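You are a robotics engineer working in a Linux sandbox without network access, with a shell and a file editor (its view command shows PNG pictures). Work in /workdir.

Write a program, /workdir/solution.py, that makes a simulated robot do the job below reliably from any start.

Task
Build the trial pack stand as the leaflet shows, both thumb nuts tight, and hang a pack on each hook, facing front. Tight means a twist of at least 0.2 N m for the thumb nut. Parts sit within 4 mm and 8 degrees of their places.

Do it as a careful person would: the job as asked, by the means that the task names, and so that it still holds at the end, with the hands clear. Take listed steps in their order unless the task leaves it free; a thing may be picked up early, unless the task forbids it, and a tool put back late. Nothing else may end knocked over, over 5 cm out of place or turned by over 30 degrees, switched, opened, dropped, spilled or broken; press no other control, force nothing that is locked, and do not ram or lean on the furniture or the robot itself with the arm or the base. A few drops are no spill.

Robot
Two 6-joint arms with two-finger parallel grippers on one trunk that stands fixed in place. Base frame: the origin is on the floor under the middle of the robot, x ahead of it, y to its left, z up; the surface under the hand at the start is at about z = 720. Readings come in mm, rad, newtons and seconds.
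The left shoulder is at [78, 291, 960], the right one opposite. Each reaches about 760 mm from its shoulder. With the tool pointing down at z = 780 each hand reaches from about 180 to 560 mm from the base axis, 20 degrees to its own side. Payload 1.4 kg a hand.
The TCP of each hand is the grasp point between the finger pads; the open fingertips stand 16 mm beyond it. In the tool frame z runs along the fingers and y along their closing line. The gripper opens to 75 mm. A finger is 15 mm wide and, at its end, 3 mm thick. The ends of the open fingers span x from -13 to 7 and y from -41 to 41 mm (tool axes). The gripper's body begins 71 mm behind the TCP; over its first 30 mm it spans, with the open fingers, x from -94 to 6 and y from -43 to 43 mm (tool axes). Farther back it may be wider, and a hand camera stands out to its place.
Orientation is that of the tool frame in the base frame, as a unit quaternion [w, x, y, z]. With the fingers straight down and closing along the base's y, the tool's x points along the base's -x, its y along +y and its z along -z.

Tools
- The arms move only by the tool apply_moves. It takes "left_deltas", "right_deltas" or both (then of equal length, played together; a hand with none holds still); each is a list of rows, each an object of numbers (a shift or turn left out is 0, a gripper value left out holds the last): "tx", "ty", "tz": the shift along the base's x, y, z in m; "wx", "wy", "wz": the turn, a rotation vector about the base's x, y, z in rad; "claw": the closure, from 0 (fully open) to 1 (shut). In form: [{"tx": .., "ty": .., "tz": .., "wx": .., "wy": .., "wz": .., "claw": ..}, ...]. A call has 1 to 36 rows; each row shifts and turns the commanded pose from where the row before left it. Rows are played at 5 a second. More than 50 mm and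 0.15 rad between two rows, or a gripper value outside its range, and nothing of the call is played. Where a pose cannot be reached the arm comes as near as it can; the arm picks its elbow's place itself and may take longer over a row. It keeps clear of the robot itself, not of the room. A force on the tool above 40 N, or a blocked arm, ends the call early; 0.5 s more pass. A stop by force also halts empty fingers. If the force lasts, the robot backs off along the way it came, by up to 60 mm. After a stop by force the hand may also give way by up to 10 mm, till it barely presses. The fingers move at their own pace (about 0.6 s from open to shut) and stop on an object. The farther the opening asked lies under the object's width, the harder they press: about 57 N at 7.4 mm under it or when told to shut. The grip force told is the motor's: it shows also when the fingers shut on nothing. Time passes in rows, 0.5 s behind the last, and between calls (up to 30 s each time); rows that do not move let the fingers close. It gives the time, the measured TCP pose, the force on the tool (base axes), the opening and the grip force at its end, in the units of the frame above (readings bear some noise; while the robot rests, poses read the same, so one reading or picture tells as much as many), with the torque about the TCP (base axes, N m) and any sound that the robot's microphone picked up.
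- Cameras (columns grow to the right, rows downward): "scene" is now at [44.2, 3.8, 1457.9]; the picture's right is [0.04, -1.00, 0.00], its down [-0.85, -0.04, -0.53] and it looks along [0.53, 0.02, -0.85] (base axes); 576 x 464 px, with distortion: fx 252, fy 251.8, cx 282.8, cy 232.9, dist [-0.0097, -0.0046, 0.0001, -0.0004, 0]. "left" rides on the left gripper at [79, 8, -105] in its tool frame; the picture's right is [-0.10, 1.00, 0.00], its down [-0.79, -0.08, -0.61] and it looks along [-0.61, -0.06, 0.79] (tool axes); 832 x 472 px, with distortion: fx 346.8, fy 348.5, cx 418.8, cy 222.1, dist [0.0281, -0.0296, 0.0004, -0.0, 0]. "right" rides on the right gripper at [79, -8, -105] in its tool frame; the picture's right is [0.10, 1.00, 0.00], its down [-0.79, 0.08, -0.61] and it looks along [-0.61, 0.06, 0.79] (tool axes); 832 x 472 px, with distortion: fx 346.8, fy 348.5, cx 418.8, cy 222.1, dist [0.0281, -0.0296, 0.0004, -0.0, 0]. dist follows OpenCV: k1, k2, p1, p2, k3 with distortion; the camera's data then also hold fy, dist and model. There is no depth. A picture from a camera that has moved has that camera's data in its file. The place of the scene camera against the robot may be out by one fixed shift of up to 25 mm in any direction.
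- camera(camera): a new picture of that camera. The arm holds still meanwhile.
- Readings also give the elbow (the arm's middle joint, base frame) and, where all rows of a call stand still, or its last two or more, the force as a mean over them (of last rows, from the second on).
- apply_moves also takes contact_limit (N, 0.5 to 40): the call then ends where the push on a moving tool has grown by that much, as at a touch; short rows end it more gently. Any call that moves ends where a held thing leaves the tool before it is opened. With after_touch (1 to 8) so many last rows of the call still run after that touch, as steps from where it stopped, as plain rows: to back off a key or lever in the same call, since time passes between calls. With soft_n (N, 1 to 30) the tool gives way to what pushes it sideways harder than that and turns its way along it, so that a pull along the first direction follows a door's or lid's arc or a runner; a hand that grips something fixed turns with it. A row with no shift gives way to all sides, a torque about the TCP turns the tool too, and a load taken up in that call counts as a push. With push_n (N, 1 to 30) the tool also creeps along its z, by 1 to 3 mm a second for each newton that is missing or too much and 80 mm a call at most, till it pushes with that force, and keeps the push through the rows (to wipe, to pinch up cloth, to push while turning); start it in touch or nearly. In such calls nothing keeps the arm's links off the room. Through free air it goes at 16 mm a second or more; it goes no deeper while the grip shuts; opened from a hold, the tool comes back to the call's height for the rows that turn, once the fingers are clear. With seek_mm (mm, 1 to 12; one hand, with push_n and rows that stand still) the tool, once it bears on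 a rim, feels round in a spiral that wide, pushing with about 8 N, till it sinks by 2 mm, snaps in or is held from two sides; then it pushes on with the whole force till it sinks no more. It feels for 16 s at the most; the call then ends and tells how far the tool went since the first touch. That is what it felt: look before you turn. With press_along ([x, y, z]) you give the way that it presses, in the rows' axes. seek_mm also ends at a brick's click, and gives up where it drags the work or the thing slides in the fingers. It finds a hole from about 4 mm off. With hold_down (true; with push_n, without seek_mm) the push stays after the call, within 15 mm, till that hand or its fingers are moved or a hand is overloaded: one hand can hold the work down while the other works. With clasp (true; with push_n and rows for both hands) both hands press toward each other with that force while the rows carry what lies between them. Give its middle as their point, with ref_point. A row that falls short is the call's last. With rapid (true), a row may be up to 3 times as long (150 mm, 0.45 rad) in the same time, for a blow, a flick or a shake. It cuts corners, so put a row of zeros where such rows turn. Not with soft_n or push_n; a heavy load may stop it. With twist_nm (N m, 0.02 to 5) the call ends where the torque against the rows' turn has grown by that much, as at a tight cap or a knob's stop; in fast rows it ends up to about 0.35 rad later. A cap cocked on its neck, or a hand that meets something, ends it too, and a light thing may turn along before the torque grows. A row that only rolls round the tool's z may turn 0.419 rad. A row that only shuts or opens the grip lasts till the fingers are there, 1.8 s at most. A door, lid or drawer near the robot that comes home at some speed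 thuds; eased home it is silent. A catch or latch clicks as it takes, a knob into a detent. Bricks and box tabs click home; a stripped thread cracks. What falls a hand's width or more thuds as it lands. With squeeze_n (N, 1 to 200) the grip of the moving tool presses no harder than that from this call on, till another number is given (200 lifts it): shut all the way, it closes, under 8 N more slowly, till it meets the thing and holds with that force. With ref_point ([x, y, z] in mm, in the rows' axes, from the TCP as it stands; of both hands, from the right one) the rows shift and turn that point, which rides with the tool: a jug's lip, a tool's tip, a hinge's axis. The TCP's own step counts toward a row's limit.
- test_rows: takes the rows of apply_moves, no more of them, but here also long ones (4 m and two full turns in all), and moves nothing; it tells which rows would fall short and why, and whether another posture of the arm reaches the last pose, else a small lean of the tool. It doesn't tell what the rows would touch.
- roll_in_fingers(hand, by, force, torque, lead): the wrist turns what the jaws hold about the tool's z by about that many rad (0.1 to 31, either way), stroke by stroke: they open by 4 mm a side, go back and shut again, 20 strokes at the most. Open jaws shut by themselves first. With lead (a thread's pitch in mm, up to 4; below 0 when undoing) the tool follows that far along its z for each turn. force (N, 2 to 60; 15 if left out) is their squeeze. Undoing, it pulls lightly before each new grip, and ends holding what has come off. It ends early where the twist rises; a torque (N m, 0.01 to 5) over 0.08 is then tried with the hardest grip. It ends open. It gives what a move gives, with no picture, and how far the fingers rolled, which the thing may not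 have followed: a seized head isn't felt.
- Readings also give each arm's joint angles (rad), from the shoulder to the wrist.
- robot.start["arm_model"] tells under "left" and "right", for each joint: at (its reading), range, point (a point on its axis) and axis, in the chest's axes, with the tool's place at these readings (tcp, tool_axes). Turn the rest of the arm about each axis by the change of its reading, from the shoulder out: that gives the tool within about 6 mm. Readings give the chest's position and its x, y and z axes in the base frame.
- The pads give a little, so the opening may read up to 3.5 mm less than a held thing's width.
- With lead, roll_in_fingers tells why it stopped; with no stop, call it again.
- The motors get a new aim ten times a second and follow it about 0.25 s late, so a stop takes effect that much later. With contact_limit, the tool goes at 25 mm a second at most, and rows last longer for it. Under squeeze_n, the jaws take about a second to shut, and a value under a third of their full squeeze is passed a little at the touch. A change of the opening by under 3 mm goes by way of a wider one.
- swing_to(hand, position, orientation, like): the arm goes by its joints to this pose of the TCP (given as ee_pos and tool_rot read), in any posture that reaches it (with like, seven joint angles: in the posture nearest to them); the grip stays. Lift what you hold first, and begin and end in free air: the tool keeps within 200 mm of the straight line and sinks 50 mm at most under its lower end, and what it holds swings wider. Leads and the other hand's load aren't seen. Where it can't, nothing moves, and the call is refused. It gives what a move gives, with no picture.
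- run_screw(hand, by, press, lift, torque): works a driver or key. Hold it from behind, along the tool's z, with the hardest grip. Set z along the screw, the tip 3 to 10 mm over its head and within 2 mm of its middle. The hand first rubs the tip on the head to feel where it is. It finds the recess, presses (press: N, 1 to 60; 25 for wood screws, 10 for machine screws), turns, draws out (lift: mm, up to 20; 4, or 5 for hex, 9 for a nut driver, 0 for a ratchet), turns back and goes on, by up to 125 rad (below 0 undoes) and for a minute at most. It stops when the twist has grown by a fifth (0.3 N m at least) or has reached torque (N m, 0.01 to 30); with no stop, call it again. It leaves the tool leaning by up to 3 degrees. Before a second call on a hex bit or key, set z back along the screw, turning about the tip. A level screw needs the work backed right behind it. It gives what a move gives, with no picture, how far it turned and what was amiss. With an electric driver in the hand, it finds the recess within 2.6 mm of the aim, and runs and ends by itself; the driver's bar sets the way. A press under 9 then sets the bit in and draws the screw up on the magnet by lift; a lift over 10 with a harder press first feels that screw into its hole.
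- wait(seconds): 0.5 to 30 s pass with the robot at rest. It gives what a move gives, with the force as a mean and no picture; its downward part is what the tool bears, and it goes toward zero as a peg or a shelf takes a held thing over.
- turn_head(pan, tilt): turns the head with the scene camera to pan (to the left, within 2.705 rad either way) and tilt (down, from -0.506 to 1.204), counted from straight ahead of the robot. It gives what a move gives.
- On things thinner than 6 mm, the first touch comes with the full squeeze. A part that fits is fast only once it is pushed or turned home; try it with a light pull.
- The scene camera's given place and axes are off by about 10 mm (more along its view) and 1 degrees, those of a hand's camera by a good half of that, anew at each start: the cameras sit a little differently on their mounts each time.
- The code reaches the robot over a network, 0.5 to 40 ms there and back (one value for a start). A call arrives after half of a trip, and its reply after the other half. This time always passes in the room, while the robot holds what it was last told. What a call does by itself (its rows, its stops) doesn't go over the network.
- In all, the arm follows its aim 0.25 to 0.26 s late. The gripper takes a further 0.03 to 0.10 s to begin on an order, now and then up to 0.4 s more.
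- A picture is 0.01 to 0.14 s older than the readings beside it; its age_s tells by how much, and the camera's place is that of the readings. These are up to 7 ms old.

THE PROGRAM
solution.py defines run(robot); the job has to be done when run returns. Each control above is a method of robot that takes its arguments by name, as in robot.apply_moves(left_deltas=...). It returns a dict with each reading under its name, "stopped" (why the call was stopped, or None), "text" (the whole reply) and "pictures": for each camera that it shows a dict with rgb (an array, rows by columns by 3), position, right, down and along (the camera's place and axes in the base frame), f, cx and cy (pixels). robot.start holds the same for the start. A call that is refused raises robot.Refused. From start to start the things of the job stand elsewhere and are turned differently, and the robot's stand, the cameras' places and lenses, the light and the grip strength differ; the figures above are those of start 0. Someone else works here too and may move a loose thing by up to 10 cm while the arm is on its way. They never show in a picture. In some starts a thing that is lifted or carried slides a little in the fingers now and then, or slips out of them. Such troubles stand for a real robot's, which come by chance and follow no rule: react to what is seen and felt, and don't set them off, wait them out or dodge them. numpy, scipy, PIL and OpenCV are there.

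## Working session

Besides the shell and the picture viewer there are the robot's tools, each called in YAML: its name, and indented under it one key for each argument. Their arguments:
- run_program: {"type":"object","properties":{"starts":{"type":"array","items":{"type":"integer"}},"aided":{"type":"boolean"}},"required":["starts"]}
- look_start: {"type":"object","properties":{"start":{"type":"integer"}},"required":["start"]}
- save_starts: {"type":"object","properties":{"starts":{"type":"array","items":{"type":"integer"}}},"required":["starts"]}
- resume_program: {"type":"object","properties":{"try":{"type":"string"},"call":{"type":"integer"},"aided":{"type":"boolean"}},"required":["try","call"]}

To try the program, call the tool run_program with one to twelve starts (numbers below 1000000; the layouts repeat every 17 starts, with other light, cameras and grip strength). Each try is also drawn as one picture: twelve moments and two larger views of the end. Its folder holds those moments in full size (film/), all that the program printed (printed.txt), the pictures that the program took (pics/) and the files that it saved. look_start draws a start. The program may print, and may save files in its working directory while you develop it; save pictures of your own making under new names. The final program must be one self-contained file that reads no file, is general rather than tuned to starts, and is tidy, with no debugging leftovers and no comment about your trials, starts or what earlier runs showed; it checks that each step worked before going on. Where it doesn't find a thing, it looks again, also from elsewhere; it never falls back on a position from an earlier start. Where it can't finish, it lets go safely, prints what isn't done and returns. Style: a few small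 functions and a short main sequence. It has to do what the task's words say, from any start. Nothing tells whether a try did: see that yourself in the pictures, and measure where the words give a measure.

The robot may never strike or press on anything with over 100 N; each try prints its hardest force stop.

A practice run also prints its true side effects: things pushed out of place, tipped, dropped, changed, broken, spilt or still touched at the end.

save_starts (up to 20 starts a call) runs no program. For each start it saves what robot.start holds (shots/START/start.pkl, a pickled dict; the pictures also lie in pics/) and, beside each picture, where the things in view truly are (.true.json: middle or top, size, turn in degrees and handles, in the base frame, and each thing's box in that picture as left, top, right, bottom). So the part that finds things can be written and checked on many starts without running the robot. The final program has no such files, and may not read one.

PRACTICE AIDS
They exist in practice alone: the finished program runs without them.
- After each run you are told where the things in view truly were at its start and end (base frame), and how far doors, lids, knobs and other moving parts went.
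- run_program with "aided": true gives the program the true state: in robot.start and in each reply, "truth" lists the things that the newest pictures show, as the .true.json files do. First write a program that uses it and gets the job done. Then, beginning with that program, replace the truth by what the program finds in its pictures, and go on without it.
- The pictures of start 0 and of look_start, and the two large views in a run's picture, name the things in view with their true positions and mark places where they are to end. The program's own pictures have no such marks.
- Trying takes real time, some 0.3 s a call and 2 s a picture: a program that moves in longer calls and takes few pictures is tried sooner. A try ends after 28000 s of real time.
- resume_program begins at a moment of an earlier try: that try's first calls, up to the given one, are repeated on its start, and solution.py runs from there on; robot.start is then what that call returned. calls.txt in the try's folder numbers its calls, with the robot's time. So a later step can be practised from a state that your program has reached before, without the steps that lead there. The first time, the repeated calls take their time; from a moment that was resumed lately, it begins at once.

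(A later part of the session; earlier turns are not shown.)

```bash
cd /workdir/dev; cp -r src bak/src_045; grep -n "!!\|stopp\|force" /workdir/runs/045_start*/log.txt | cut -c1-260 | head -20; for s in 0 1 5 6; do grep -o "sup[0-9]*" /workdir/runs/045_start$s/log.txt | sed s/sup// | sort -n | awk '{a[NR]=$1} END{print NR,a[1],a[int(NR*.05)],a[int(NR*.25)],a[int(NR/2)],a[NR]}'; done
```

```text
/workdir/runs/045_start0/log.txt:261:    #166 apply r n5 [-27.9  49.2   0.2  -0.4  -0.3  10.5]  [576.8, -32.4, 765.5] F [7.3, 2.5, -0.1] w 21.4 Tz -0.07 56.9 stopped in row 5 (right hand): the force on the tool passed its limit at 40 N (the readings are from a
/workdir/runs/045_start0/log.txt:845:    #510 apply l n30 [   0.4   -3.2    2.2    8.9    1.2 -232. ] {'twist_nm': 0.15} [453.7, 153.2, 901.1] F [-9.3, 3.2, 0.5] w 25.2 Tz -0.28 56.8 stopped in row 18 (left hand): the torque grew by the amount asked; the comma
/workdir/runs/045_start0/log.txt:882:  !! grasp the second nut is not where it was
/workdir/runs/045_start0/log.txt:1071:    #654 apply r n30 [  -1.8   -2.3    0.5   13.    12.5 -231.2] {'twist_nm': 0.15} [423.5, -92.4, 902.2] F [1.4, -0.1, 1.2] w 0.0 Tz 0.0 40.5 stopped in row 30 (right hand): the held thing left the tool; the commanded pos
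/workdir/runs/045_start1/log.txt:854:    #501 apply l n30 [  -8.2   -0.4    1.3    5.5    0.  -232.2] {'twist_nm': 0.15} [460.2, 159.0, 899.1] F [2.4, -0.8, 0.7] w 25.7 Tz -0.09 53.6 stopped in row 14 (left hand): the torque grew by the amount asked; the comma
/workdir/runs/045_start1/log.txt:1108:    #663 apply r n29 [  -1.7   -1.6    1.1   -3.9    3.3 -224.4] {'twist_nm': 0.15} [421.7, -78.7, 900.3] F [5.5, 4.2, 1.6] w 26.0 Tz -0.13 54.7 stopped in row 12 (right hand): the torque grew by the amount asked; the comm
/workdir/runs/045_start5/log.txt:388:  !! grasp the base is not where it was
/workdir/runs/045_start5/log.txt:969:    #588 apply l n29 [  -5.3    2.8   -4.3   -5.2  -11.5 -223.7] {'twist_nm': 0.15} [447.1, 150.9, 901.1] F [0.0, -0.6, 0.8] w 25.5 Tz 0.05 51.3 stopped in row 14 (left hand): the torque grew by the amount asked; the comman
/workdir/runs/045_start5/log.txt:1227:    #764 apply r n29 [   4.3    5.5   -0.5   -8.8   -3.6 -223.9] {'twist_nm': 0.15} [427.9, -102.1, 899.8] F [4.8, 3.4, 2.7] w 25.8 Tz -0.09 50.6 stopped in row 7 (right hand): the torque grew by the amount asked; the comm
/workdir/runs/045_start6/log.txt:765:    #456 apply l n30 [  -4.8   -0.8    0.    15.6   -4.2 -231.8] {'twist_nm': 0.15} [458.8, 143.8, 900.8] F [-6.9, 3.0, -0.5] w 25.4 Tz 0.01 55.3 stopped in row 15 (left hand): the torque grew by the amount asked; the comma
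/workdir/runs/045_start6/log.txt:953:    #582 apply r n30 [  -4.1    1.1    0.3   -3.    -3.4 -232.3] {'twist_nm': 0.15} [428.9, -90.5, 899.9] F [-10.1, -4.3, -5.6] w 25.4 Tz -0.08 55.0 stopped in row 21 (right hand): the torque grew by the amount asked; the c
179 38 52 68 75 92
179 42 58 71 77 91
200 8 54 65 72 89
166 25 59 70 77 90
```

View /workdir/runs/045_start5/film.png

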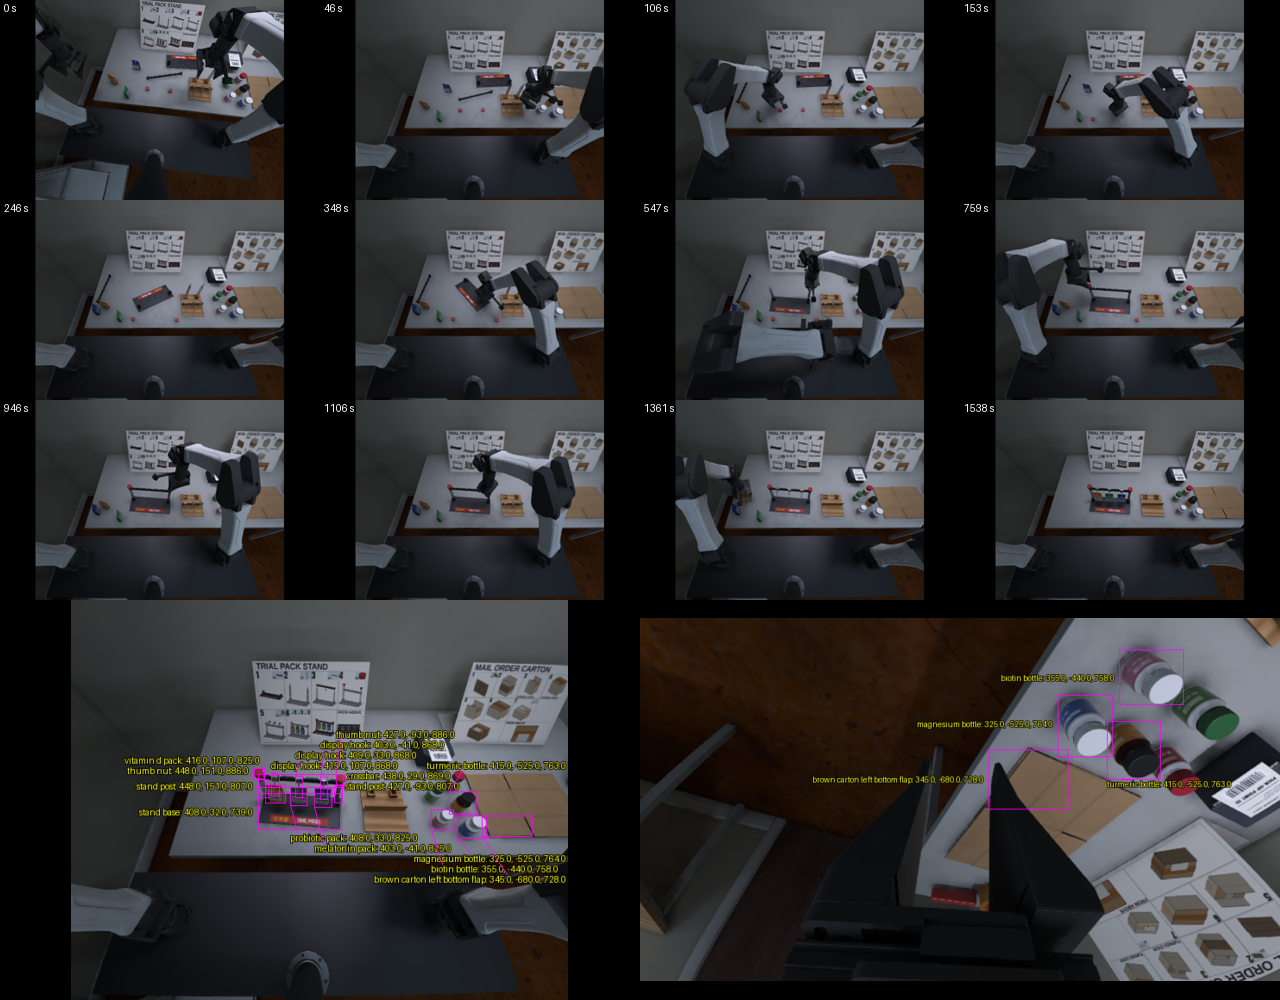

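```bash
cd /workdir/runs/045_start0; sed -n '236,285p' log.txt | cut -c1-190; echo ......; sed -n '1050,1100p' log.txt | cut -c1-190
```

```text
    #150 apply r n1 [-0.7 -0.8 -0.8 -0.   0.4  0. ]  [332.8, -74.4, 755.2] F [3.7, 1.9, -0.1] w 21.4 Tz 0.23 56.5 
   #151 right camera barb:67 basb:72 holh:86 orap:85 thih:74 sech:82 rigp:63 secn:83 firh:76 sup62
266s #151 let_go right grip(p20 w21.2 b5)
    #152 apply r n2 [0. 0. 0. 0. 0. 0.] {'squeeze_n': 200} [306.2, -84.7, 750.3] F [2.2, 0.8, -1.8] w 40.5 Tz 0.04 0.1 
    #153 apply r n5 [-14.5  -1.   63.4   0.    0.    0. ]  [290.3, -86.6, 811.4] F [1.4, -0.6, -1.7] w 40.5 Tz 0.01 0.0 
269s #153 examine base
269s #153 travel right [396.2 -75.8 876.5] 
    #155 apply r n5 [107.5  22.7  71.2   0.1  -4.4  22.7]  [398.3, -62.3, 885.3] F [-4.4, -2.7, -0.5] w 74.5 Tz -0.06 0.0 
   #156 right camera basb:94 holh:83 grep:71 lefp:85 firh:83 sech:83 rigp:88 thih:85 sup88
   ray az 33 el -51 d 282
272s #156 drag_base  
272s #156 grasp base right grip(p40 w21.2 b5)
272s #156 travel right [534.6 -63.1 798.3] 
    #158 apply r n6 [139.5   7.8 -73.4   9.1 -22.9 -22.3]  [535.8, -54.7, 812.6] F [1.7, 1.9, 1.7] w 40.5 Tz 0.05 0.0 
   #159 right camera basb:82 holh:74 lefp:70 firh:79 sech:78 rigp:76 sup78
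275s #159 glide right [559.  -59.7 769. ]
    #160 apply r n1 [ 12.9   1.4 -14.6  -0.1  -0.2  -0.5] {'contact_limit': 22} [549.2, -53.3, 798.6] F [-6.2, -2.8, 1.5] w 40.5 Tz 0.04 0.0 
    #161 apply r n1 [ 12.5   1.7 -15.1  -0.3  -0.1  -0.3] {'contact_limit': 22} [561.9, -51.9, 783.4] F [-6.5, -3.5, 3.1] w 40.5 Tz -0.02 0.1 
   -> 0.66
   #162 right camera basb:79 holh:74 lefp:72 firh:77 sup75
279s #162 glide right [576.3 -57.3 748.2]
    #163 apply r n1 [  8.6   1.  -10.4  -0.    0.    0.1] {'contact_limit': 22} [570.7, -51.0, 772.8] F [-6.3, -3.4, 2.9] w 40.5 Tz -0.02 0.0 
    #164 apply r n1 [  8.5   1.2 -10.    0.    0.2   0.5] {'contact_limit': 22} [579.3, -49.8, 762.8] F [-7.8, -3.0, 3.2] w 40.5 Tz -0.04 0.1 
   -> 0.75
    #165 apply r n2 [0. 0. 0. 0. 0. 0.] {'squeeze_n': 200} [580.1, -49.4, 763.8] F [-7.2, -2.6, 2.0] w 21.4 Tz -0.06 56.7 
    #166 apply r n5 [-27.9  49.2   0.2  -0.4  -0.3  10.5]  [576.8, -32.4, 765.5] F [7.3, 2.5, -0.1] w 21.4 Tz -0.07 56.9 stopped in row 5 (right hand): the force on the tool passed its limit
283s #166 let_go right grip(p40 w21.2 b5)
    #167 apply r n2 [0. 0. 0. 0. 0. 0.] {'squeeze_n': 200} [575.9, -31.3, 765.5] F [1.2, 0.1, -1.1] w 41.5 Tz 0.01 0.0 
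    #168 apply r n5 [-42.6  -7.6  48.5   0.    0.    0. ]  [533.4, -39.1, 813.5] F [5.9, 3.3, -3.0] w 41.5 Tz 0.03 0.0 
285s #168 examine base
285s #168 travel right [395.1 -66.  876.6] 
    #170 apply r n5 [-135.1  -15.1   68.9   -9.9   24.6   19.2]  [399.4, -55.7, 883.5] F [5.9, 4.5, -0.6] w 74.5 Tz -0.07 0.1 
   #171 right camera basb:93 holh:83 grep:72 lefp:85 sech:83 firh:83 rigp:89 thih:80 sup84
   ray az 34 el -51 d 281
288s #171 base_way
293s #171 drag_base  
293s #171 grasp base right grip(p40 w21.2 b5)
293s #171 travel right [533.1 -51.6 798.7] 
    #173 apply r n4 [136.2  13.7 -70.4   9.5 -22.8 -19. ]  [532.7, -39.8, 814.1] F [-3.6, -0.8, 1.6] w 41.5 Tz 0.01 0.0 
   #174 right camera basb:82 holh:78 lefp:70 firh:75 sech:81 sup74
298s #174 glide right [557.2 -47.3 769.4]
    #175 apply r n1 [  9.    0.2 -10.2   0.2  -0.1  -0.4] {'contact_limit': 22} [542.3, -40.6, 804.4] F [-4.7, -3.8, 2.3] w 41.5 Tz -0.03 0.1 
    #176 apply r n1 [  8.5   1.3 -10.6   0.   -0.2  -0.2] {'contact_limit': 22} [550.1, -39.4, 793.0] F [-4.9, -3.3, 2.1] w 41.5 Tz 0.0 0.1 
    #177 apply r n1 [ 9.8  0.4 -9.3  0.3 -0.1 -0.2] {'contact_limit': 22} [561.2, -39.0, 784.8] F [-6.1, -3.0, 1.3] w 41.5 Tz -0.02 0.0 
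   -> 1.73
   #178 right camera basb:80 holh:76 lefp:69 firh:74 sup74
301s #178 glide right [574.5 -44.  748.5]
    #179 apply r n1 [  8.    1.4 -10.9  -0.1   0.    0. ] {'contact_limit': 22} [569.1, -38.1, 774.4] F [-6.3, -2.2, 3.2] w 41.5 Tz -0.06 0.1 
    #180 apply r n1 [  8.3   2.1 -11.4  -0.2   0.1   0.2] {'contact_limit': 22} [577.4, -34.9, 762.3] F [-6.4, -2.8, 2.4] w 41.5 Tz -0.04 0.1 
    #181 apply r n1 [ 0.  -0.7  0.5 -0.2  0.1  0.2] {'contact_limit': 22} [577.6, -35.3, 762.5] F [-2.9, -1.6, 0.7] w 41.5 Tz -0.02 0.0 
......
   #639 right camera basb:85 barb:73 rigp:81 lefp:62 secn:88 firn:85 sup85
1091s #639 glide right [424.8 -83.8 900.3]
    #640 apply r n1 [  1.4  -1.  -10.1   0.2  -0.3   0.9]  [426.7, -68.6, 905.7] F [1.7, 2.6, 1.9] w 42.8 Tz -0.12 0.0 
   -> 1.27
    #641 apply r n2 [0. 0. 0. 0. 0. 0.] {'squeeze_n': 200} [426.7, -69.3, 904.4] F [-2.9, -1.2, 0.7] w 25.3 Tz 0.02 56.6 
    #642 apply r n30 [  -0.7   -3.8    2.    13.3   12.4 -231.5] {'twist_nm': 0.15} [427.6, -74.1, 905.6] F [7.6, 3.8, -0.1] w 25.3 Tz 0.07 57.0 
    #643 apply r n2 [0. 0. 0. 0. 0. 0.]  [427.3, -73.6, 906.0] F [0.8, -0.8, -1.8] w 43.4 Tz 0.03 0.0 
    #644 apply r n29 [ -0.7   4.7   8.8 -13.  -13.  230.8]  [425.5, -68.2, 915.4] F [6.5, 4.6, 0.4] w 43.4 Tz -0.04 0.1 
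   #645 right camera basb:85 barb:76 rigp:83 lefp:62 secn:88 firn:86 sup87
1124s #645 glide right [424.5 -83.5 900. ]
    #646 apply r n1 [  1.3  -0.6 -10.7   0.2  -0.4   0.6]  [426.2, -69.7, 904.5] F [-2.6, -1.6, -1.2] w 43.4 Tz -0.04 0.0 
   -> 1.27
    #647 apply r n2 [0. 0. 0. 0. 0. 0.] {'squeeze_n': 200} [426.2, -69.0, 904.5] F [3.6, 1.5, 0.4] w 25.5 Tz 0.03 57.0 
    #648 apply r n29 [  -0.3   -4.5    1.6   13.5   12.5 -231.3] {'twist_nm': 0.15} [426.5, -73.2, 905.2] F [-0.9, 0.3, -1.3] w 25.5 Tz 0.11 56.7 
    #649 apply r n2 [0. 0. 0. 0. 0. 0.]  [427.8, -74.1, 906.2] F [-1.9, -0.5, -1.5] w 42.5 Tz 0.03 0.1 
    #650 apply r n29 [ -1.2   5.2   8.2 -13.1 -12.8 230.7]  [424.9, -68.7, 914.1] F [5.0, 4.6, 0.7] w 42.5 Tz -0.06 0.1 
   #651 right camera basb:85 barb:73 rigp:83 lefp:61 secn:87 firn:83 sup85
1153s #651 glide right [424.9 -84.4 899.2]
    #652 apply r n1 [  2.7  -1.9 -10.1   0.2  -0.4   0.1]  [427.8, -70.0, 905.3] F [5.3, 3.1, 0.3] w 42.5 Tz 0.05 0.0 
   -> 1.44
    #653 apply r n2 [0. 0. 0. 0. 0. 0.] {'squeeze_n': 200} [428.2, -70.4, 904.8] F [-4.2, -2.8, -0.6] w 25.8 Tz 0.0 57.3 
    #654 apply r n30 [  -1.8   -2.3    0.5   13.    12.5 -231.2] {'twist_nm': 0.15} [423.5, -92.4, 902.2] F [1.4, -0.1, 1.2] w 0.0 Tz 0.0 40.5 stopped in row 30 (right hand): the held thing 
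    #655 apply r n2 [0. 0. 0. 0. 0. 0.]  [424.2, -90.5, 902.6] F [-1.4, -0.5, -0.1] w 43.4 Tz 0.01 0.1 
    #656 apply r n30 [  2.4  21.5  11.1  -8.6 -12.4 231.4]  [424.4, -67.5, 912.4] F [6.1, 4.1, 0.6] w 43.4 Tz -0.03 0.1 
   #657 right camera basb:84 barb:74 rigp:76 lefp:63 secn:78 firn:86 sup85
1177s #657 glide right [424.1 -83.  899.4]
    #658 apply r n1 [ 1.6 -0.1 -8.2  0.4 -0.1  0.7]  [427.3, -67.1, 906.7] F [1.3, 2.0, 1.7] w 43.4 Tz -0.06 0.0 
    #659 apply r n1 [-0.9 -0.4 -1.7  0.1  0.3 -0. ]  [426.3, -67.7, 902.9] F [2.9, 2.2, 1.6] w 43.4 Tz -0.04 0.1 
   -> 1.5
    #660 apply r n2 [0. 0. 0. 0. 0. 0.] {'squeeze_n': 200} [426.4, -68.0, 904.1] F [-4.5, -4.2, -0.1] w 25.8 Tz 0.04 56.9 
    #661 apply r n1 [ 0.   0.   0.   0.   0.  -2.5]  [426.0, -66.9, 904.1] F [1.0, -1.5, 0.4] w 25.8 Tz 0.42 57.3 
    #662 apply r n1 [ 0.   0.   0.   0.   0.  -2.5]  [426.3, -67.3, 904.0] F [-4.4, -4.0, -0.1] w 25.8 Tz 0.58 56.9 
    #663 apply r n2 [0. 0. 0. 0. 0. 0.]  [426.5, -68.2, 904.9] F [0.5, -0.1, 0.2] w 42.8 Tz 0.03 0.1 
    #664 apply r n3 [ 0.2  0.  40.   0.   0.   0. ]  [427.4, -67.3, 941.4] F [-0.4, -0.6, -2.8] w 42.8 Tz 0.03 0.1 
   #665 right camera basb:87 barb:72 rigp:73 lefp:69 secn:64 firn:90 sup85
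   TRUE second nut [428.0, -83.0, 886.0] 117.0 0 err [-5.  -0.4  0.7] -97.7
REL second nut [-0.2  0.1  1.4  0.7 -0.5  0.1] sd [0.2 0.3 0.7 0.5 0.5 1. ]
==== checkpoint first hook call 665
1186s #665 fit first hook
1186s #665 fetch first hook [445.1 111.2 878.4] [ 0.  0. 32.]
1186s #665 plan first hook  [ 1.1 -0.  32. ] 
1186s #665 grasp first hook right grip(p40 w12.6 b15)
1186s #665 travel right [ 532.  -205.9  823.2] 
    #667 apply r n18 [ 112.3 -136.2 -109.5   46.8   16.1  -46.8]  [539.2, -205.1, 836.9] F [-2.4, -0.4, 1.5] w 32.8 Tz 0.04 0.1 
   #668 right camera basb:73 holh:80 rigp:72 sech:77 firh:87 barb:79 secn:- thih:79 sup63
1192s #668 glide right [ 536.2 -181.9  794. ]
    #669 apply r n1 [  1.1   9.1 -11.6   0.3   0.1   0.1] {'contact_limit': 22} [540.7, -195.6, 825.3] F [-0.4, -1.5, 2.2] w 32.8 Tz 0.04 0.0 
    #670 apply r n1 [  0.7   8.6 -11.5   0.2   0.3   0.1] {'contact_limit': 22} [541.9, -187.1, 813.2] F [0.1, -0.5, 2.0] w 32.8 Tz 0.02 0.0 
    #671 apply r n1 [  0.7   9.1 -10.9   0.1   0.2   0.1] {'contact_limit': 22} [541.3, -176.7, 802.8] F [-1.1, -1.0, 2.6] w 32.8 Tz 0.04 0.0 
   -> 2.03
   #672 right camera basb:66 holh:74 sech:68 rigp:71 firh:87 thih:77 sup57
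```

```bash
cd /workdir/runs/045_start0; ls | grep -v "^raw_\|^ov_\|^ck_"; sed -n 1071p log.txt; sed -n 845p log.txt; sed -n 261p log.txt; sed -n '286,305p' log.txt | cut -c1-170; grep -n "^654\|^ *654" calls.txt | cut -c1-600
```

```text
calls.txt
film
film.png
log.txt
pics
printed.txt
solution.py
    #654 apply r n30 [  -1.8   -2.3    0.5   13.    12.5 -231.2] {'twist_nm': 0.15} [423.5, -92.4, 902.2] F [1.4, -0.1, 1.2] w 0.0 Tz 0.0 40.5 stopped in row 30 (right hand): the held thing left the tool; the commanded pose is now the measured one
    #510 apply l n30 [   0.4   -3.2    2.2    8.9    1.2 -232. ] {'twist_nm': 0.15} [453.7, 153.2, 901.1] F [-9.3, 3.2, 0.5] w 25.2 Tz -0.28 56.8 stopped in row 18 (left hand): the torque grew by the amount asked; the commanded pose is now the measured one
    #166 apply r n5 [-27.9  49.2   0.2  -0.4  -0.3  10.5]  [576.8, -32.4, 765.5] F [7.3, 2.5, -0.1] w 21.4 Tz -0.07 56.9 stopped in row 5 (right hand): the force on the tool passed its limit at 40 N (the readings are from after the stop); the commanded pose is now the measured one
    #182 apply r n1 [-0.1 -0.4  0.4  0.1  0.2 -0.1] {'contact_limit': 22} [577.4, -35.9, 762.7] F [-1.1, -0.1, 1.2] w 41.5 Tz -0.01 0.1 
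   -> 0.5
    #183 apply r n2 [0. 0. 0. 0. 0. 0.] {'squeeze_n': 200} [577.5, -35.9, 762.9] F [2.2, 2.1, 2.1] w 21.4 Tz -0.06 57.0 
    #184 apply r n5 [-26.4  45.9   0.2  -0.4  -0.3  10.1]  [561.3, 4.1, 764.7] F [9.2, -1.7, -0.2] w 21.6 Tz 0.06 56.8 
   #185 right camera basb:82 holh:84 sup69
    #186 apply r n6 [-36.1  53.4  -1.3  -1.3   1.2  13.5]  [525.3, 61.9, 765.1] F [9.6, 4.4, -0.6] w 21.6 Tz -0.19 57.1 
   #187 right camera blup:76 basb:77 orap:80 sup67
    #188 apply r n5 [-28.3  41.4   0.1  -0.4  -0.2  11.7]  [497.2, 103.8, 764.4] F [-3.1, -7.6, -0.2] w 21.6 Tz -0.17 57.0 
   #189 right camera orap:81 basb:76 blup:69 sup64
    #190 apply r n5 [-26.7  45.4   0.7  -0.3  -0.7  11.8]  [468.2, 147.6, 764.6] F [-4.2, -8.8, 1.1] w 21.6 Tz -0.41 56.8 
   #191 right camera basb:73 orap:86 firn:83 grep:- sup61
    #192 apply r n5 [-23.6  47.    0.8   0.8  -1.1  11.3]  [445.6, 180.0, 763.0] F [3.2, -12.7, 9.2] w 21.6 Tz -0.23 56.8 
   #193 right camera basb:71 grep:74 firn:79 orap:95 blup:77 sup61
    #194 apply r n2 [-3.3 16.9  1.4  3.4 -1.7  2.8]  [438.7, 194.7, 762.1] F [-2.9, -15.3, 14.3] w 21.6 Tz -0.27 57.3 
   #195 right camera basb:77 grep:74 orap:90 firn:85 blup:59 sup67
334s #195 let_go right grip(p40 w21.2 b5)
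    #196 apply r n2 [0. 0. 0. 0. 0. 0.] {'squeeze_n': 200} [436.6, 209.0, 764.1] F [-2.2, -4.3, 3.4] w 40.6 Tz -0.07 0.5 
    #197 apply r n5 [-15.5 -40.4  48.5   0.    0.    0. ]  [416.7, 172.2, 809.4] F [4.7, 5.6, -2.2] w 40.6 Tz -0.03 0.0 
337s #197 examine base
337s #197 travel right [ 135.2 -506.7 1000. ]
654:654 1011.8 s apply_moves
```

```bash
cd /workdir/runs; for s in 0 1 5 6; do echo == $s; grep -A9 "twist_nm.*stopped" 045_start$s/log.txt | grep " apply " | grep -v "n2 \|n29 .* 2[23][0-9]\|n30 .* 2[23][0-9]" | sed 's/  */ /g' | cut -c1-140; grep "\-2.5\]" 045_start$s/log.txt | sed 's/  */ /g' | awk '{printf "%s:%s ",$1,$(NF-1)}'; echo; done
```

```text
== 0
 #510 apply l n30 [ 0.4 -3.2 2.2 8.9 1.2 -232. ] {'twist_nm': 0.15} [453.7, 153.2, 901.1] F [-9.3, 3.2, 0.5] w 25.2 Tz -0.28 56.8 stopped in
 #512 apply l n16 [ -1.6 -0.7 10.3 -5. -1. 120.6] [451.2, 151.6, 911.0] F [-6.1, 1.8, -1.2] w 43.2 Tz -0.06 0.0 
 #514 apply l n1 [ 0.5 0.2 -11.4 -0. 0.6 -1.1] [451.5, 152.7, 901.0] F [-3.8, 0.4, 1.3] w 43.2 Tz 0.06 0.1 
 #515 apply l n1 [ 0.1 -0.6 -0.9 -0.1 0.2 -0.4] [451.6, 151.6, 898.9] F [-5.4, 2.0, -1.2] w 43.2 Tz 0.04 0.1 
 #517 apply l n1 [ 0. 0. 0. 0. 0. -2.5] [451.7, 151.4, 898.8] F [2.2, -0.4, 0.5] w 25.3 Tz 0.19 57.0 
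 #654 apply r n30 [ -1.8 -2.3 0.5 13. 12.5 -231.2] {'twist_nm': 0.15} [423.5, -92.4, 902.2] F [1.4, -0.1, 1.2] w 0.0 Tz 0.0 40.5 stopped in 
 #658 apply r n1 [ 1.6 -0.1 -8.2 0.4 -0.1 0.7] [427.3, -67.1, 906.7] F [1.3, 2.0, 1.7] w 43.4 Tz -0.06 0.0 
 #659 apply r n1 [-0.9 -0.4 -1.7 0.1 0.3 -0. ] [426.3, -67.7, 902.9] F [2.9, 2.2, 1.6] w 43.4 Tz -0.04 0.1 
 #661 apply r n1 [ 0. 0. 0. 0. 0. -2.5] [426.0, -66.9, 904.1] F [1.0, -1.5, 0.4] w 25.8 Tz 0.42 57.3 
#340:0.05 #421:-0.03 #517:0.19 #518:0.4 #519:0.42 #520:0.42 #521:0.55 #661:0.42 #662:0.58 #711:-0.05 #865:0.04 
== 1
 #501 apply l n30 [ -8.2 -0.4 1.3 5.5 0. -232.2] {'twist_nm': 0.15} [460.2, 159.0, 899.1] F [2.4, -0.8, 0.7] w 25.7 Tz -0.09 53.6 stopped in
 #503 apply l n13 [ 3.8 5.7 10.8 -2.5 -0.5 96.7] [463.6, 163.7, 909.1] F [5.0, -0.9, 1.1] w 42.8 Tz -0.04 0.0 
 #505 apply l n1 [ 0.3 -0.1 -9.8 -0. 0. 0.1] [463.1, 163.3, 900.9] F [-2.3, 0.4, 0.6] w 42.8 Tz -0.05 0.0 
 #506 apply l n1 [ 0.5 0.2 -1.1 0.1 0.3 -0.1] [463.3, 163.7, 898.8] F [-7.0, 1.6, -0.6] w 42.8 Tz 0.04 0.1 
 #508 apply l n1 [ 0. 0. 0. 0. 0. -2.5] [464.4, 164.2, 899.4] F [-7.7, 0.9, -0.3] w 25.4 Tz 0.21 53.8 
 #663 apply r n29 [ -1.7 -1.6 1.1 -3.9 3.3 -224.4] {'twist_nm': 0.15} [421.7, -78.7, 900.3] F [5.5, 4.2, 1.6] w 26.0 Tz -0.13 54.7 stopped i
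 #665 apply r n10 [-0.9 2.4 8.7 1.7 -1.1 79.8] [420.8, -76.9, 908.8] F [3.5, 2.2, 0.0] w 42.8 Tz 0.0 0.0 
 #667 apply r n1 [ -0.6 0.3 -10.1 0. -0.2 0. ] [419.3, -77.0, 897.4] F [5.9, 2.9, 0.3] w 42.8 Tz 0.0 0.2 
 #669 apply r n1 [ 0. 0. 0. 0. 0. -2.5] [420.1, -75.8, 897.5] F [4.1, 1.4, 0.8] w 25.7 Tz 0.39 54.0 
 #670 apply r n1 [ 0. 0. 0. 0. 0. -2.5] [419.9, -75.8, 897.7] F [-2.0, -1.8, -0.4] w 25.7 Tz 0.31 54.4 
#508:0.21 #509:0.27 #510:0.31 #511:0.35 #512:0.39 #513:0.44 step:sd #669:0.39 #670:0.31 #671:0.37 #672:0.34 #673:0.43 #895:0.0 
== 5
 #588 apply l n29 [ -5.3 2.8 -4.3 -5.2 -11.5 -223.7] {'twist_nm': 0.15} [447.1, 150.9, 901.1] F [0.0, -0.6, 0.8] w 25.5 Tz 0.05 51.3 stopped
 #590 apply l n12 [ 3.9 2.2 10.6 1.8 4.9 91.5] [449.8, 152.5, 911.5] F [-4.9, 1.7, -1.5] w 43.3 Tz -0.08 0.0 
 #592 apply l n1 [ 0. -0.5 -11. 0.2 0.1 0.1] [449.6, 152.0, 902.0] F [1.5, 0.4, 2.5] w 43.3 Tz -0.03 0.1 
 #594 apply l n1 [ 0. 0. 0. 0. 0. -2.5] [451.0, 152.7, 901.8] F [-6.2, 1.0, 0.6] w 25.5 Tz 0.23 50.5 
 #595 apply l n1 [ 0. 0. 0. 0. 0. -2.5] [450.8, 152.8, 901.9] F [-2.3, -0.4, 1.3] w 25.5 Tz 0.44 51.1 
 #764 apply r n29 [ 4.3 5.5 -0.5 -8.8 -3.6 -223.9] {'twist_nm': 0.15} [427.9, -102.1, 899.8] F [4.8, 3.4, 2.7] w 25.8 Tz -0.09 50.6 stopped 
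 #766 apply r n5 [ 0.8 -1.1 7.3 1.4 0.6 36. ] [428.4, -103.6, 906.3] F [4.9, 4.7, 0.3] w 42.9 Tz -0.06 0.0 
 #768 apply r n1 [ 0.3 -0.7 -9.2 0.2 -0.2 -0.4] [428.3, -105.2, 897.7] F [0.2, 1.4, 0.2] w 42.9 Tz 0.02 0.0 
 #770 apply r n1 [ 0. 0. 0. 0. 0. -2.5] [428.7, -103.7, 898.7] F [-6.1, -3.5, 0.7] w 25.5 Tz 0.23 50.9 
 #771 apply r n1 [ 0. 0. 0. 0. 0. -2.5] [428.8, -103.5, 898.8] F [-4.4, -2.7, -0.8] w 25.5 Tz 0.25 50.4 
#135:-0.04 #245:-0.05 #594:0.23 #595:0.44 #614:0.0 #770:0.23 #771:0.25 #772:0.3 #773:0.31 #774:0.38 #775:0.36 #776:0.47 #1003:-0.07 #1080:0.03 
== 6
 #456 apply l n30 [ -4.8 -0.8 0. 15.6 -4.2 -231.8] {'twist_nm': 0.15} [458.8, 143.8, 900.8] F [-6.9, 3.0, -0.5] w 25.4 Tz 0.01 55.3 stopped 
 #458 apply l n13 [ 2.8 5.1 12.8 -6.6 1.1 96.2] [460.4, 147.4, 913.2] F [4.1, -0.9, 2.2] w 43.3 Tz -0.08 0.0 
 #460 apply l n1 [ 0.2 0.2 -9.5 -0.6 0.2 7.8] [460.0, 148.2, 902.6] F [7.6, -2.0, 0.7] w 43.3 Tz -0.06 0.2 
 #462 apply l n1 [ 0. 0. 0. 0. 0. -2.5] [460.9, 148.6, 903.1] F [6.7, -1.1, 3.5] w 25.7 Tz 0.19 55.3 
 #463 apply l n1 [ 0. 0. 0. 0. 0. -2.5] [461.0, 149.1, 903.2] F [6.1, -1.5, 0.9] w 25.7 Tz 0.25 54.9 
 #582 apply r n30 [ -4.1 1.1 0.3 -3. -3.4 -232.3] {'twist_nm': 0.15} [428.9, -90.5, 899.9] F [-10.1, -4.3, -5.6] w 25.4 Tz -0.08 55.0 stoppe
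 #584 apply r n18 [ 0.6 4. 7.8 2.2 2.5 140.4] [430.2, -87.3, 907.7] F [4.9, 4.0, 0.5] w 43.3 Tz -0.07 0.0 
 #586 apply r n1 [ 1.1 -1.2 -9.4 0.4 -0.6 -0.5] [430.5, -88.4, 898.1] F [5.4, 4.4, 1.0] w 43.3 Tz -0.01 0.0 
 #588 apply r n1 [ 0. 0. 0. 0. 0. -2.5] [430.5, -87.6, 898.2] F [-5.0, -4.0, -1.0] w 25.7 Tz 0.2 55.0 
 #589 apply r n1 [ 0. 0. 0. 0. 0. -2.5] [431.1, -88.1, 898.2] F [-2.7, -2.9, -0.3] w 25.7 Tz 0.14 55.2 
#369:0.01 #462:0.19 #463:0.25 #464:0.33 #465:0.31 #466:0.33 #467:0.37 #468:0.43 #588:0.2 #589:0.14 #590:0.19 #591:0.27 #592:0.27 #593:0.28 #594:0.36 #595:0.33 #596:0.4 #597:0.41 #598:0.45 #600:0.02 #686:-0.02 #789:0.02 #802:-0.01 
```

run_program:
  starts: [7,9,10,11]
  aided: true

```text
start 7: the program ran to its end; ended at 1591 s after 1023 calls; force stops 1, the hardest at 40 N; side effects: none; picture: runs/046_start7/film.png
truly, at the start (base frame, mm): stand base middle [420.0, 123.0, 739.0], turned 80.0 degrees; stand post middle [471.0, -107.0, 809.0], turned -66.0 degrees; stand post middle [504.0, -179.0, 809.0], turned -66.0 degrees; crossbar middle [274.0, 142.0, 731.0], turned -81.0 degrees; display hook middle [347.0, -83.0, 727.0], turned -141.0 degrees; vitamin d pack middle [391.0, 462.0, 767.0], turned -15.0 degrees; display hook middle [402.0, -182.0, 755.0], turned -66.0 degrees; probiotic pack middle [196.0, 243.0, 767.0], turned -45.0 degrees; display hook middle [424.0, -229.0, 755.0], turned -66.0 degrees; melatonin pack middle [426.0, 312.0, 767.0], turned -94.0 degrees; thumb nut middle [205.0, 139.0, 728.0], turned -4.0 degrees; thumb nut middle [249.0, -34.0, 728.0], turned -143.0 degrees; parts holder middle [433.0, -168.0, 742.0], turned -66.0 degrees; biotin bottle middle [255.0, -340.0, 758.0],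 turned -105.0 degrees; ginkgo bottle middle [355.0, -340.0, 761.0], turned -90.0 degrees; leaflet middle [658.0, 26.0, 853.0], turned -89.0 degrees
truly, at the end (base frame, mm): stand base middle [406.0, 81.0, 739.0], turned -105.0 degrees; stand post middle [466.0, 191.0, 807.0], turned -17.0 degrees; stand post middle [404.0, -44.0, 807.0], turned -17.0 degrees; crossbar middle [436.0, 73.0, 869.0], turned -105.0 degrees; display hook middle [334.0, -93.0, 727.0], turned -159.0 degrees; vitamin d pack middle [391.0, 462.0, 767.0], turned -15.0 degrees; display hook middle [402.0, -182.0, 755.0], turned -65.0 degrees; probiotic pack middle [196.0, 243.0, 767.0], turned -45.0 degrees; display hook middle [424.0, -229.0, 755.0], turned -65.0 degrees; melatonin pack middle [278.0, -109.0, 767.0], turned -167.0 degrees; thumb nut middle [467.0, 191.0, 886.0], turned 20.0 degrees; thumb nut middle [404.0, -44.0, 886.0], turned 85.0 degrees; magnesium bottle middle [225.0, -425.0, 764.0], turned -80.0 degrees; brown carton left bottom flap middle [245.0, -580.0, 728.0], turned to 0.0 degrees (shut 90.0, open 0.0); turmeric bottle middle [315.0, -425.0, 763.0], turned -65.0 degrees; brown carton front bottom flap middle [241.0, -610.0, 722.0], turned to 0.0 degrees (shut 90.0, open 0.0)
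truly, parts that move: brown carton left bottom flap turns from 90 (shut) to 0 (open) degrees: 0 at the start, 0 to 0 on the way, 0 at the end; brown carton front bottom flap turns from 90 (shut) to 0 (open) degrees: 0 at the start, 0 to 0 on the way, 0 at the end
Setback: the seat of the right post is not to be seen.
Setback: the seat of the right post is not to be seen.
The first nut is tight: it bears 0.42 N m.
The second nut is tight: it bears 0.38 N m.
Setback: there is no way to take the first hook to its place.
Setback: there is no way to take the first hook to its place.
Setback: there is no way to take the first hook to its place.
Setback: there is no way to take the first hook to its place.
Setback: there is no way to take the first hook to its place.
Setback: there is no way to take the first hook to its place.
Setback: there is no way to take the first hook to its place.
Not done: first hook, second hook, third hook, orange pack, green pack, blue pack.
calls 1023 time 1774

start 9: the program ran to its end; ended at 474 s after 228 calls; force stops 0; side effects: none; picture: runs/046_start9/film.png
truly, at the start (base frame, mm): stand base middle [544.0, 116.0, 739.0], turned -102.0 degrees; stand post middle [522.0, -89.0, 809.0], turned -79.0 degrees; stand post middle [537.0, -168.0, 809.0], turned -79.0 degrees; crossbar middle [315.0, 39.0, 731.0], turned -81.0 degrees; display hook middle [395.0, -65.0, 731.0], turned 40.0 degrees; vitamin d pack middle [263.0, 409.0, 767.0], turned -119.0 degrees; display hook middle [437.0, -146.0, 755.0], turned -79.0 degrees; probiotic pack middle [305.0, 240.0, 767.0], turned -90.0 degrees; display hook middle [447.0, -197.0, 755.0], turned -79.0 degrees; melatonin pack middle [373.0, 319.0, 767.0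], turned 48.0 degrees; thumb nut middle [240.0, 327.0, 728.0], turned -22.0 degrees; thumb nut middle [243.0, 115.0, 728.0], turned 99.0 degrees; turmeric bottle middle [365.0, -425.0, 763.0], turned -65.0 degrees; cranberry bottle middle [455.0, -425.0, 762.0], turned -98.0 degrees; magnesium bottle middle [275.0, -425.0, 764.0], turned -80.0 degrees; ginkgo bottle middle [405.0, -340.0, 761.0], turned -90.0 degrees
truly, at the end (base frame, mm): stand base middle [544.0, 116.0, 739.0], turned -102.0 degrees; stand post middle [522.0, -89.0, 809.0], turned -79.0 degrees; stand post middle [537.0, -168.0, 809.0], turned -79.0 degrees; crossbar middle [389.0, 435.0, 731.0], turned -32.0 degrees; display hook middle [395.0, -65.0, 731.0], turned 40.0 degrees; vitamin d pack middle [263.0, 409.0, 767.0], turned -119.0 degrees; display hook middle [437.0, -146.0, 755.0], turned -79.0 degrees; probiotic pack middle [305.0, 240.0, 767.0], turned -90.0 degrees; display hook middle [447.0, -197.0, 755.0], turned -79.0 degrees; melatonin pack middle [373.0, 319.0, 767.0], turned 48.0 degrees; thumb nut middle [240.0, 327.0, 728.0], turned -22.0 degrees; thumb nut middle [243.0, 115.0, 728.0], turned 99.0 degrees; magnesium bottle middle [275.0, -425.0, 764.0], turned -80.0 degrees; brown carton left bottom flap middle [295.0, -580.0, 728.0], turned to 0.0 degrees (shut 90.0, open 0.0); brown carton front bottom flap middle [291.0, -610.0, 722.0], turned to 0.0 degrees (shut 90.0, open 0.0); biotin bottle middle [305.0, -340.0, 758.0], turned -105.0 degrees
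truly, parts that move: brown carton left bottom flap turns from 90 (shut) to 0 (open) degrees: 0 at the start, 0 to 0 on the way, 0 at the end; brown carton front bottom flap turns from 90 (shut) to 0 (open) degrees: 0 at the start, 0 to 0 on the way, 0 at the end
Setback: the first hook is not where it was.
Setback: the first hook is not where it was.
Setback: there is no way to take the first hook to its place.
Setback: there is no way to take the first hook to its place.
Setback: there is no way to take the first hook to its place.
Setback: there is no way to take the first hook to its place.
Setback: there is no way to take the first hook to its place.
Not done: left post, right post, bar, first nut, second nut, first hook, second hook, third hook, orange pack, green pack, blue pack.
calls 228 time 655

start 10: the program ran to its end; ended at 624 s after 319 calls; force stops 0; side effects: none; picture: runs/046_start10/film.png
truly, at the start (base frame, mm): stand base middle [446.0, 56.0, 739.0], turned 76.0 degrees; stand post middle [389.0, -181.0, 809.0], turned -104.0 degrees; stand post middle [370.0, -259.0, 809.0], turned -104.0 degrees; crossbar middle [268.0, 68.0, 731.0], turned -89.0 degrees; display hook middle [301.0, -147.0, 755.0], turned -104.0 degrees; vitamin d pack middle [352.0, 393.0, 767.0], turned -40.0 degrees; display hook middle [289.0, -197.0, 755.0], turned -104.0 degrees; probiotic pack middle [184.0, 240.0, 767.0], turned -118.0 degrees; display hook middle [276.0, -248.0, 755.0], turned -104.0 degrees; melatonin pack middle [433.0, 268.0, 767.0], turned -106.0 degrees; thumb nut middle [318.0, 160.0, 728.0], turned -170.0 degrees; thumb nut middle [197.0, -55.0, 728.0], turned 65.0 degrees; parts holder middle [322.0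, -205.0, 742.0], turned -104.0 degrees; biotin bottle middle [255.0, -390.0, 758.0], turned -105.0 degrees; ginkgo bottle middle [355.0, -390.0, 761.0], turned -90.0 degrees; leaflet middle [678.0, 64.0, 853.0], turned -89.0 degrees
truly, at the end (base frame, mm): stand base middle [446.0, 56.0, 739.0], turned 76.0 degrees; stand post middle [389.0, -181.0, 809.0], turned -104.0 degrees; stand post middle [370.0, -259.0, 809.0], turned -104.0 degrees; crossbar middle [268.0, 68.0, 731.0], turned -89.0 degrees; display hook middle [301.0, -147.0, 755.0], turned -104.0 degrees; vitamin d pack middle [352.0, 393.0, 767.0], turned -40.0 degrees; display hook middle [289.0, -197.0, 755.0], turned -104.0 degrees; probiotic pack middle [184.0, 240.0, 767.0], turned -118.0 degrees; display hook middle [276.0, -248.0, 755.0], turned -104.0 degrees; melatonin pack middle [433.0, 268.0, 767.0], turned -106.0 degrees; thumb nut middle [318.0, 160.0, 728.0], turned -170.0 degrees; thumb nut middle [197.0, -55.0, 728.0], turned 65.0 degrees; magnesium bottle middle [225.0, -475.0, 764.0], turned -80.0 degrees; biotin bottle middle [255.0, -390.0, 758.0], turned -105.0 degrees; turmeric bottle middle [315.0, -475.0, 763.0], turned -65.0 degrees; brown carton left bottom flap middle [245.0, -630.0, 728.0], turned to 0.0 degrees (shut 90.0, open 0.0)
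truly, parts that move: brown carton left bottom flap turns from 90 (shut) to 0 (open) degrees: 0 at the start, 0 to 0 on the way, 0 at the end
Setback: the green pack cannot be found.
Setback: the green pack cannot be found.
Setback: the green pack cannot be found.
Setback: the green pack cannot be found.
Setback: the arm fell short.
Setback: the arm fell short.
Setback: the arm fell short.
Not done: left post, right post, bar, first nut, second nut, first hook, second hook, third hook, orange pack, green pack, blue pack.
calls 319 time 644

start 11: the program ran to its end; ended at 2478 s after 1307 calls; force stops 1, the hardest at 40 N; side effects: none; picture: runs/046_start11/film.png
truly, at the start (base frame, mm): stand base middle [473.0, 30.0, 739.0], turned 64.0 degrees; stand post middle [495.0, -220.0, 809.0], turned -72.0 degrees; stand post middle [519.0, -296.0, 809.0], turned -72.0 degrees; crossbar middle [320.0, -11.0, 731.0], turned -90.0 degrees; display hook middle [402.0, -237.0, 755.0], turned -72.0 degrees; vitamin d pack middle [356.0, 326.0, 767.0], turned -63.0 degrees; display hook middle [403.0, -287.0, 740.0], turned -99.0 degrees; probiotic pack middle [360.0, 228.0, 767.0], turned -125.0 degrees; display hook middle [434.0, -336.0, 755.0], turned -72.0 degrees; melatonin pack middle [522.0, 237.0, 767.0], turned 101.0 degrees; thumb nut middle [249.0, 3.0, 728.0], turned 21.0 degrees; thumb nut middle [238.0, -62.0, 728.0], turned -125.0 degrees; parts holder middle [450.0, -276.0, 742.0], turned -72.0 degrees; biotin bottle middle [305.0, -440.0, 758.0], turned -105.0 degrees; ginkgo bottle middle [405.0, -440.0, 761.0], turned -90.0 degrees
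truly, at the end (base frame, mm): stand base middle [398.0, -4.0, 739.0], turned -87.0 degrees; stand post middle [423.0, 119.0, 807.0], turned 0.0 degrees; stand post middle [434.0, -125.0, 807.0], turned -90.0 degrees; crossbar middle [428.0, -3.0, 869.0], turned -87.0 degrees; display hook middle [396.0, 71.0, 868.0], turned -87.0 degrees; vitamin d pack middle [356.0, 326.0, 767.0], turned -63.0 degrees; display hook middle [403.0, -287.0, 740.0], turned -99.0 degrees; probiotic pack middle [456.0, 302.0, 767.0], turned -133.0 degrees; display hook middle [434.0, -336.0, 755.0], turned -72.0 degrees; melatonin pack middle [271.0, 394.0, 767.0], turned 20.0 degrees; thumb nut middle [423.0, 119.0, 886.0], turned 17.0 degrees; thumb nut middle [434.0, -125.0, 886.0], turned -117.0 degrees; magnesium bottle middle [275.0, -525.0, 764.0], turned -80.0 degrees; biotin bottle middle [305.0, -440.0, 758.0], turned -105.0 degrees; turmeric bottle middle [365.0, -525.0, 763.0], turned -65.0 degrees; brown carton left bottom flap middle [295.0, -680.0, 728.0], turned to 0.0 degrees (shut 90.0, open 0.0)
truly, parts that move: brown carton left bottom flap turns from 90 (shut) to 0 (open) degrees: 0 at the start, 0 to 0 on the way, 0 at the end
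Setback: the second hook cannot be found.
Setback: the second hook cannot be found.
Setback: the second hook cannot be found.
Setback: the second hook cannot be found.
Setback: the second hook cannot be found.
The first nut is tight: it bears 0.38 N m.
The second nut is tight: it bears 0.39 N m.
Setback: there is no way to take the second hook to its place.
Setback: there is no way to take the second hook to its place.
Setback: there is no way to take the second hook to its place.
Setback: there is no way to take the second hook to its place.
Setback: there is no way to take the second hook to its place.
Setback: there is no way to take the second hook to its place.
Setback: there is no way to take the second hook to its place.
Not done: second hook, third hook, orange pack, green pack, blue pack.
calls 1307 time 2448
```

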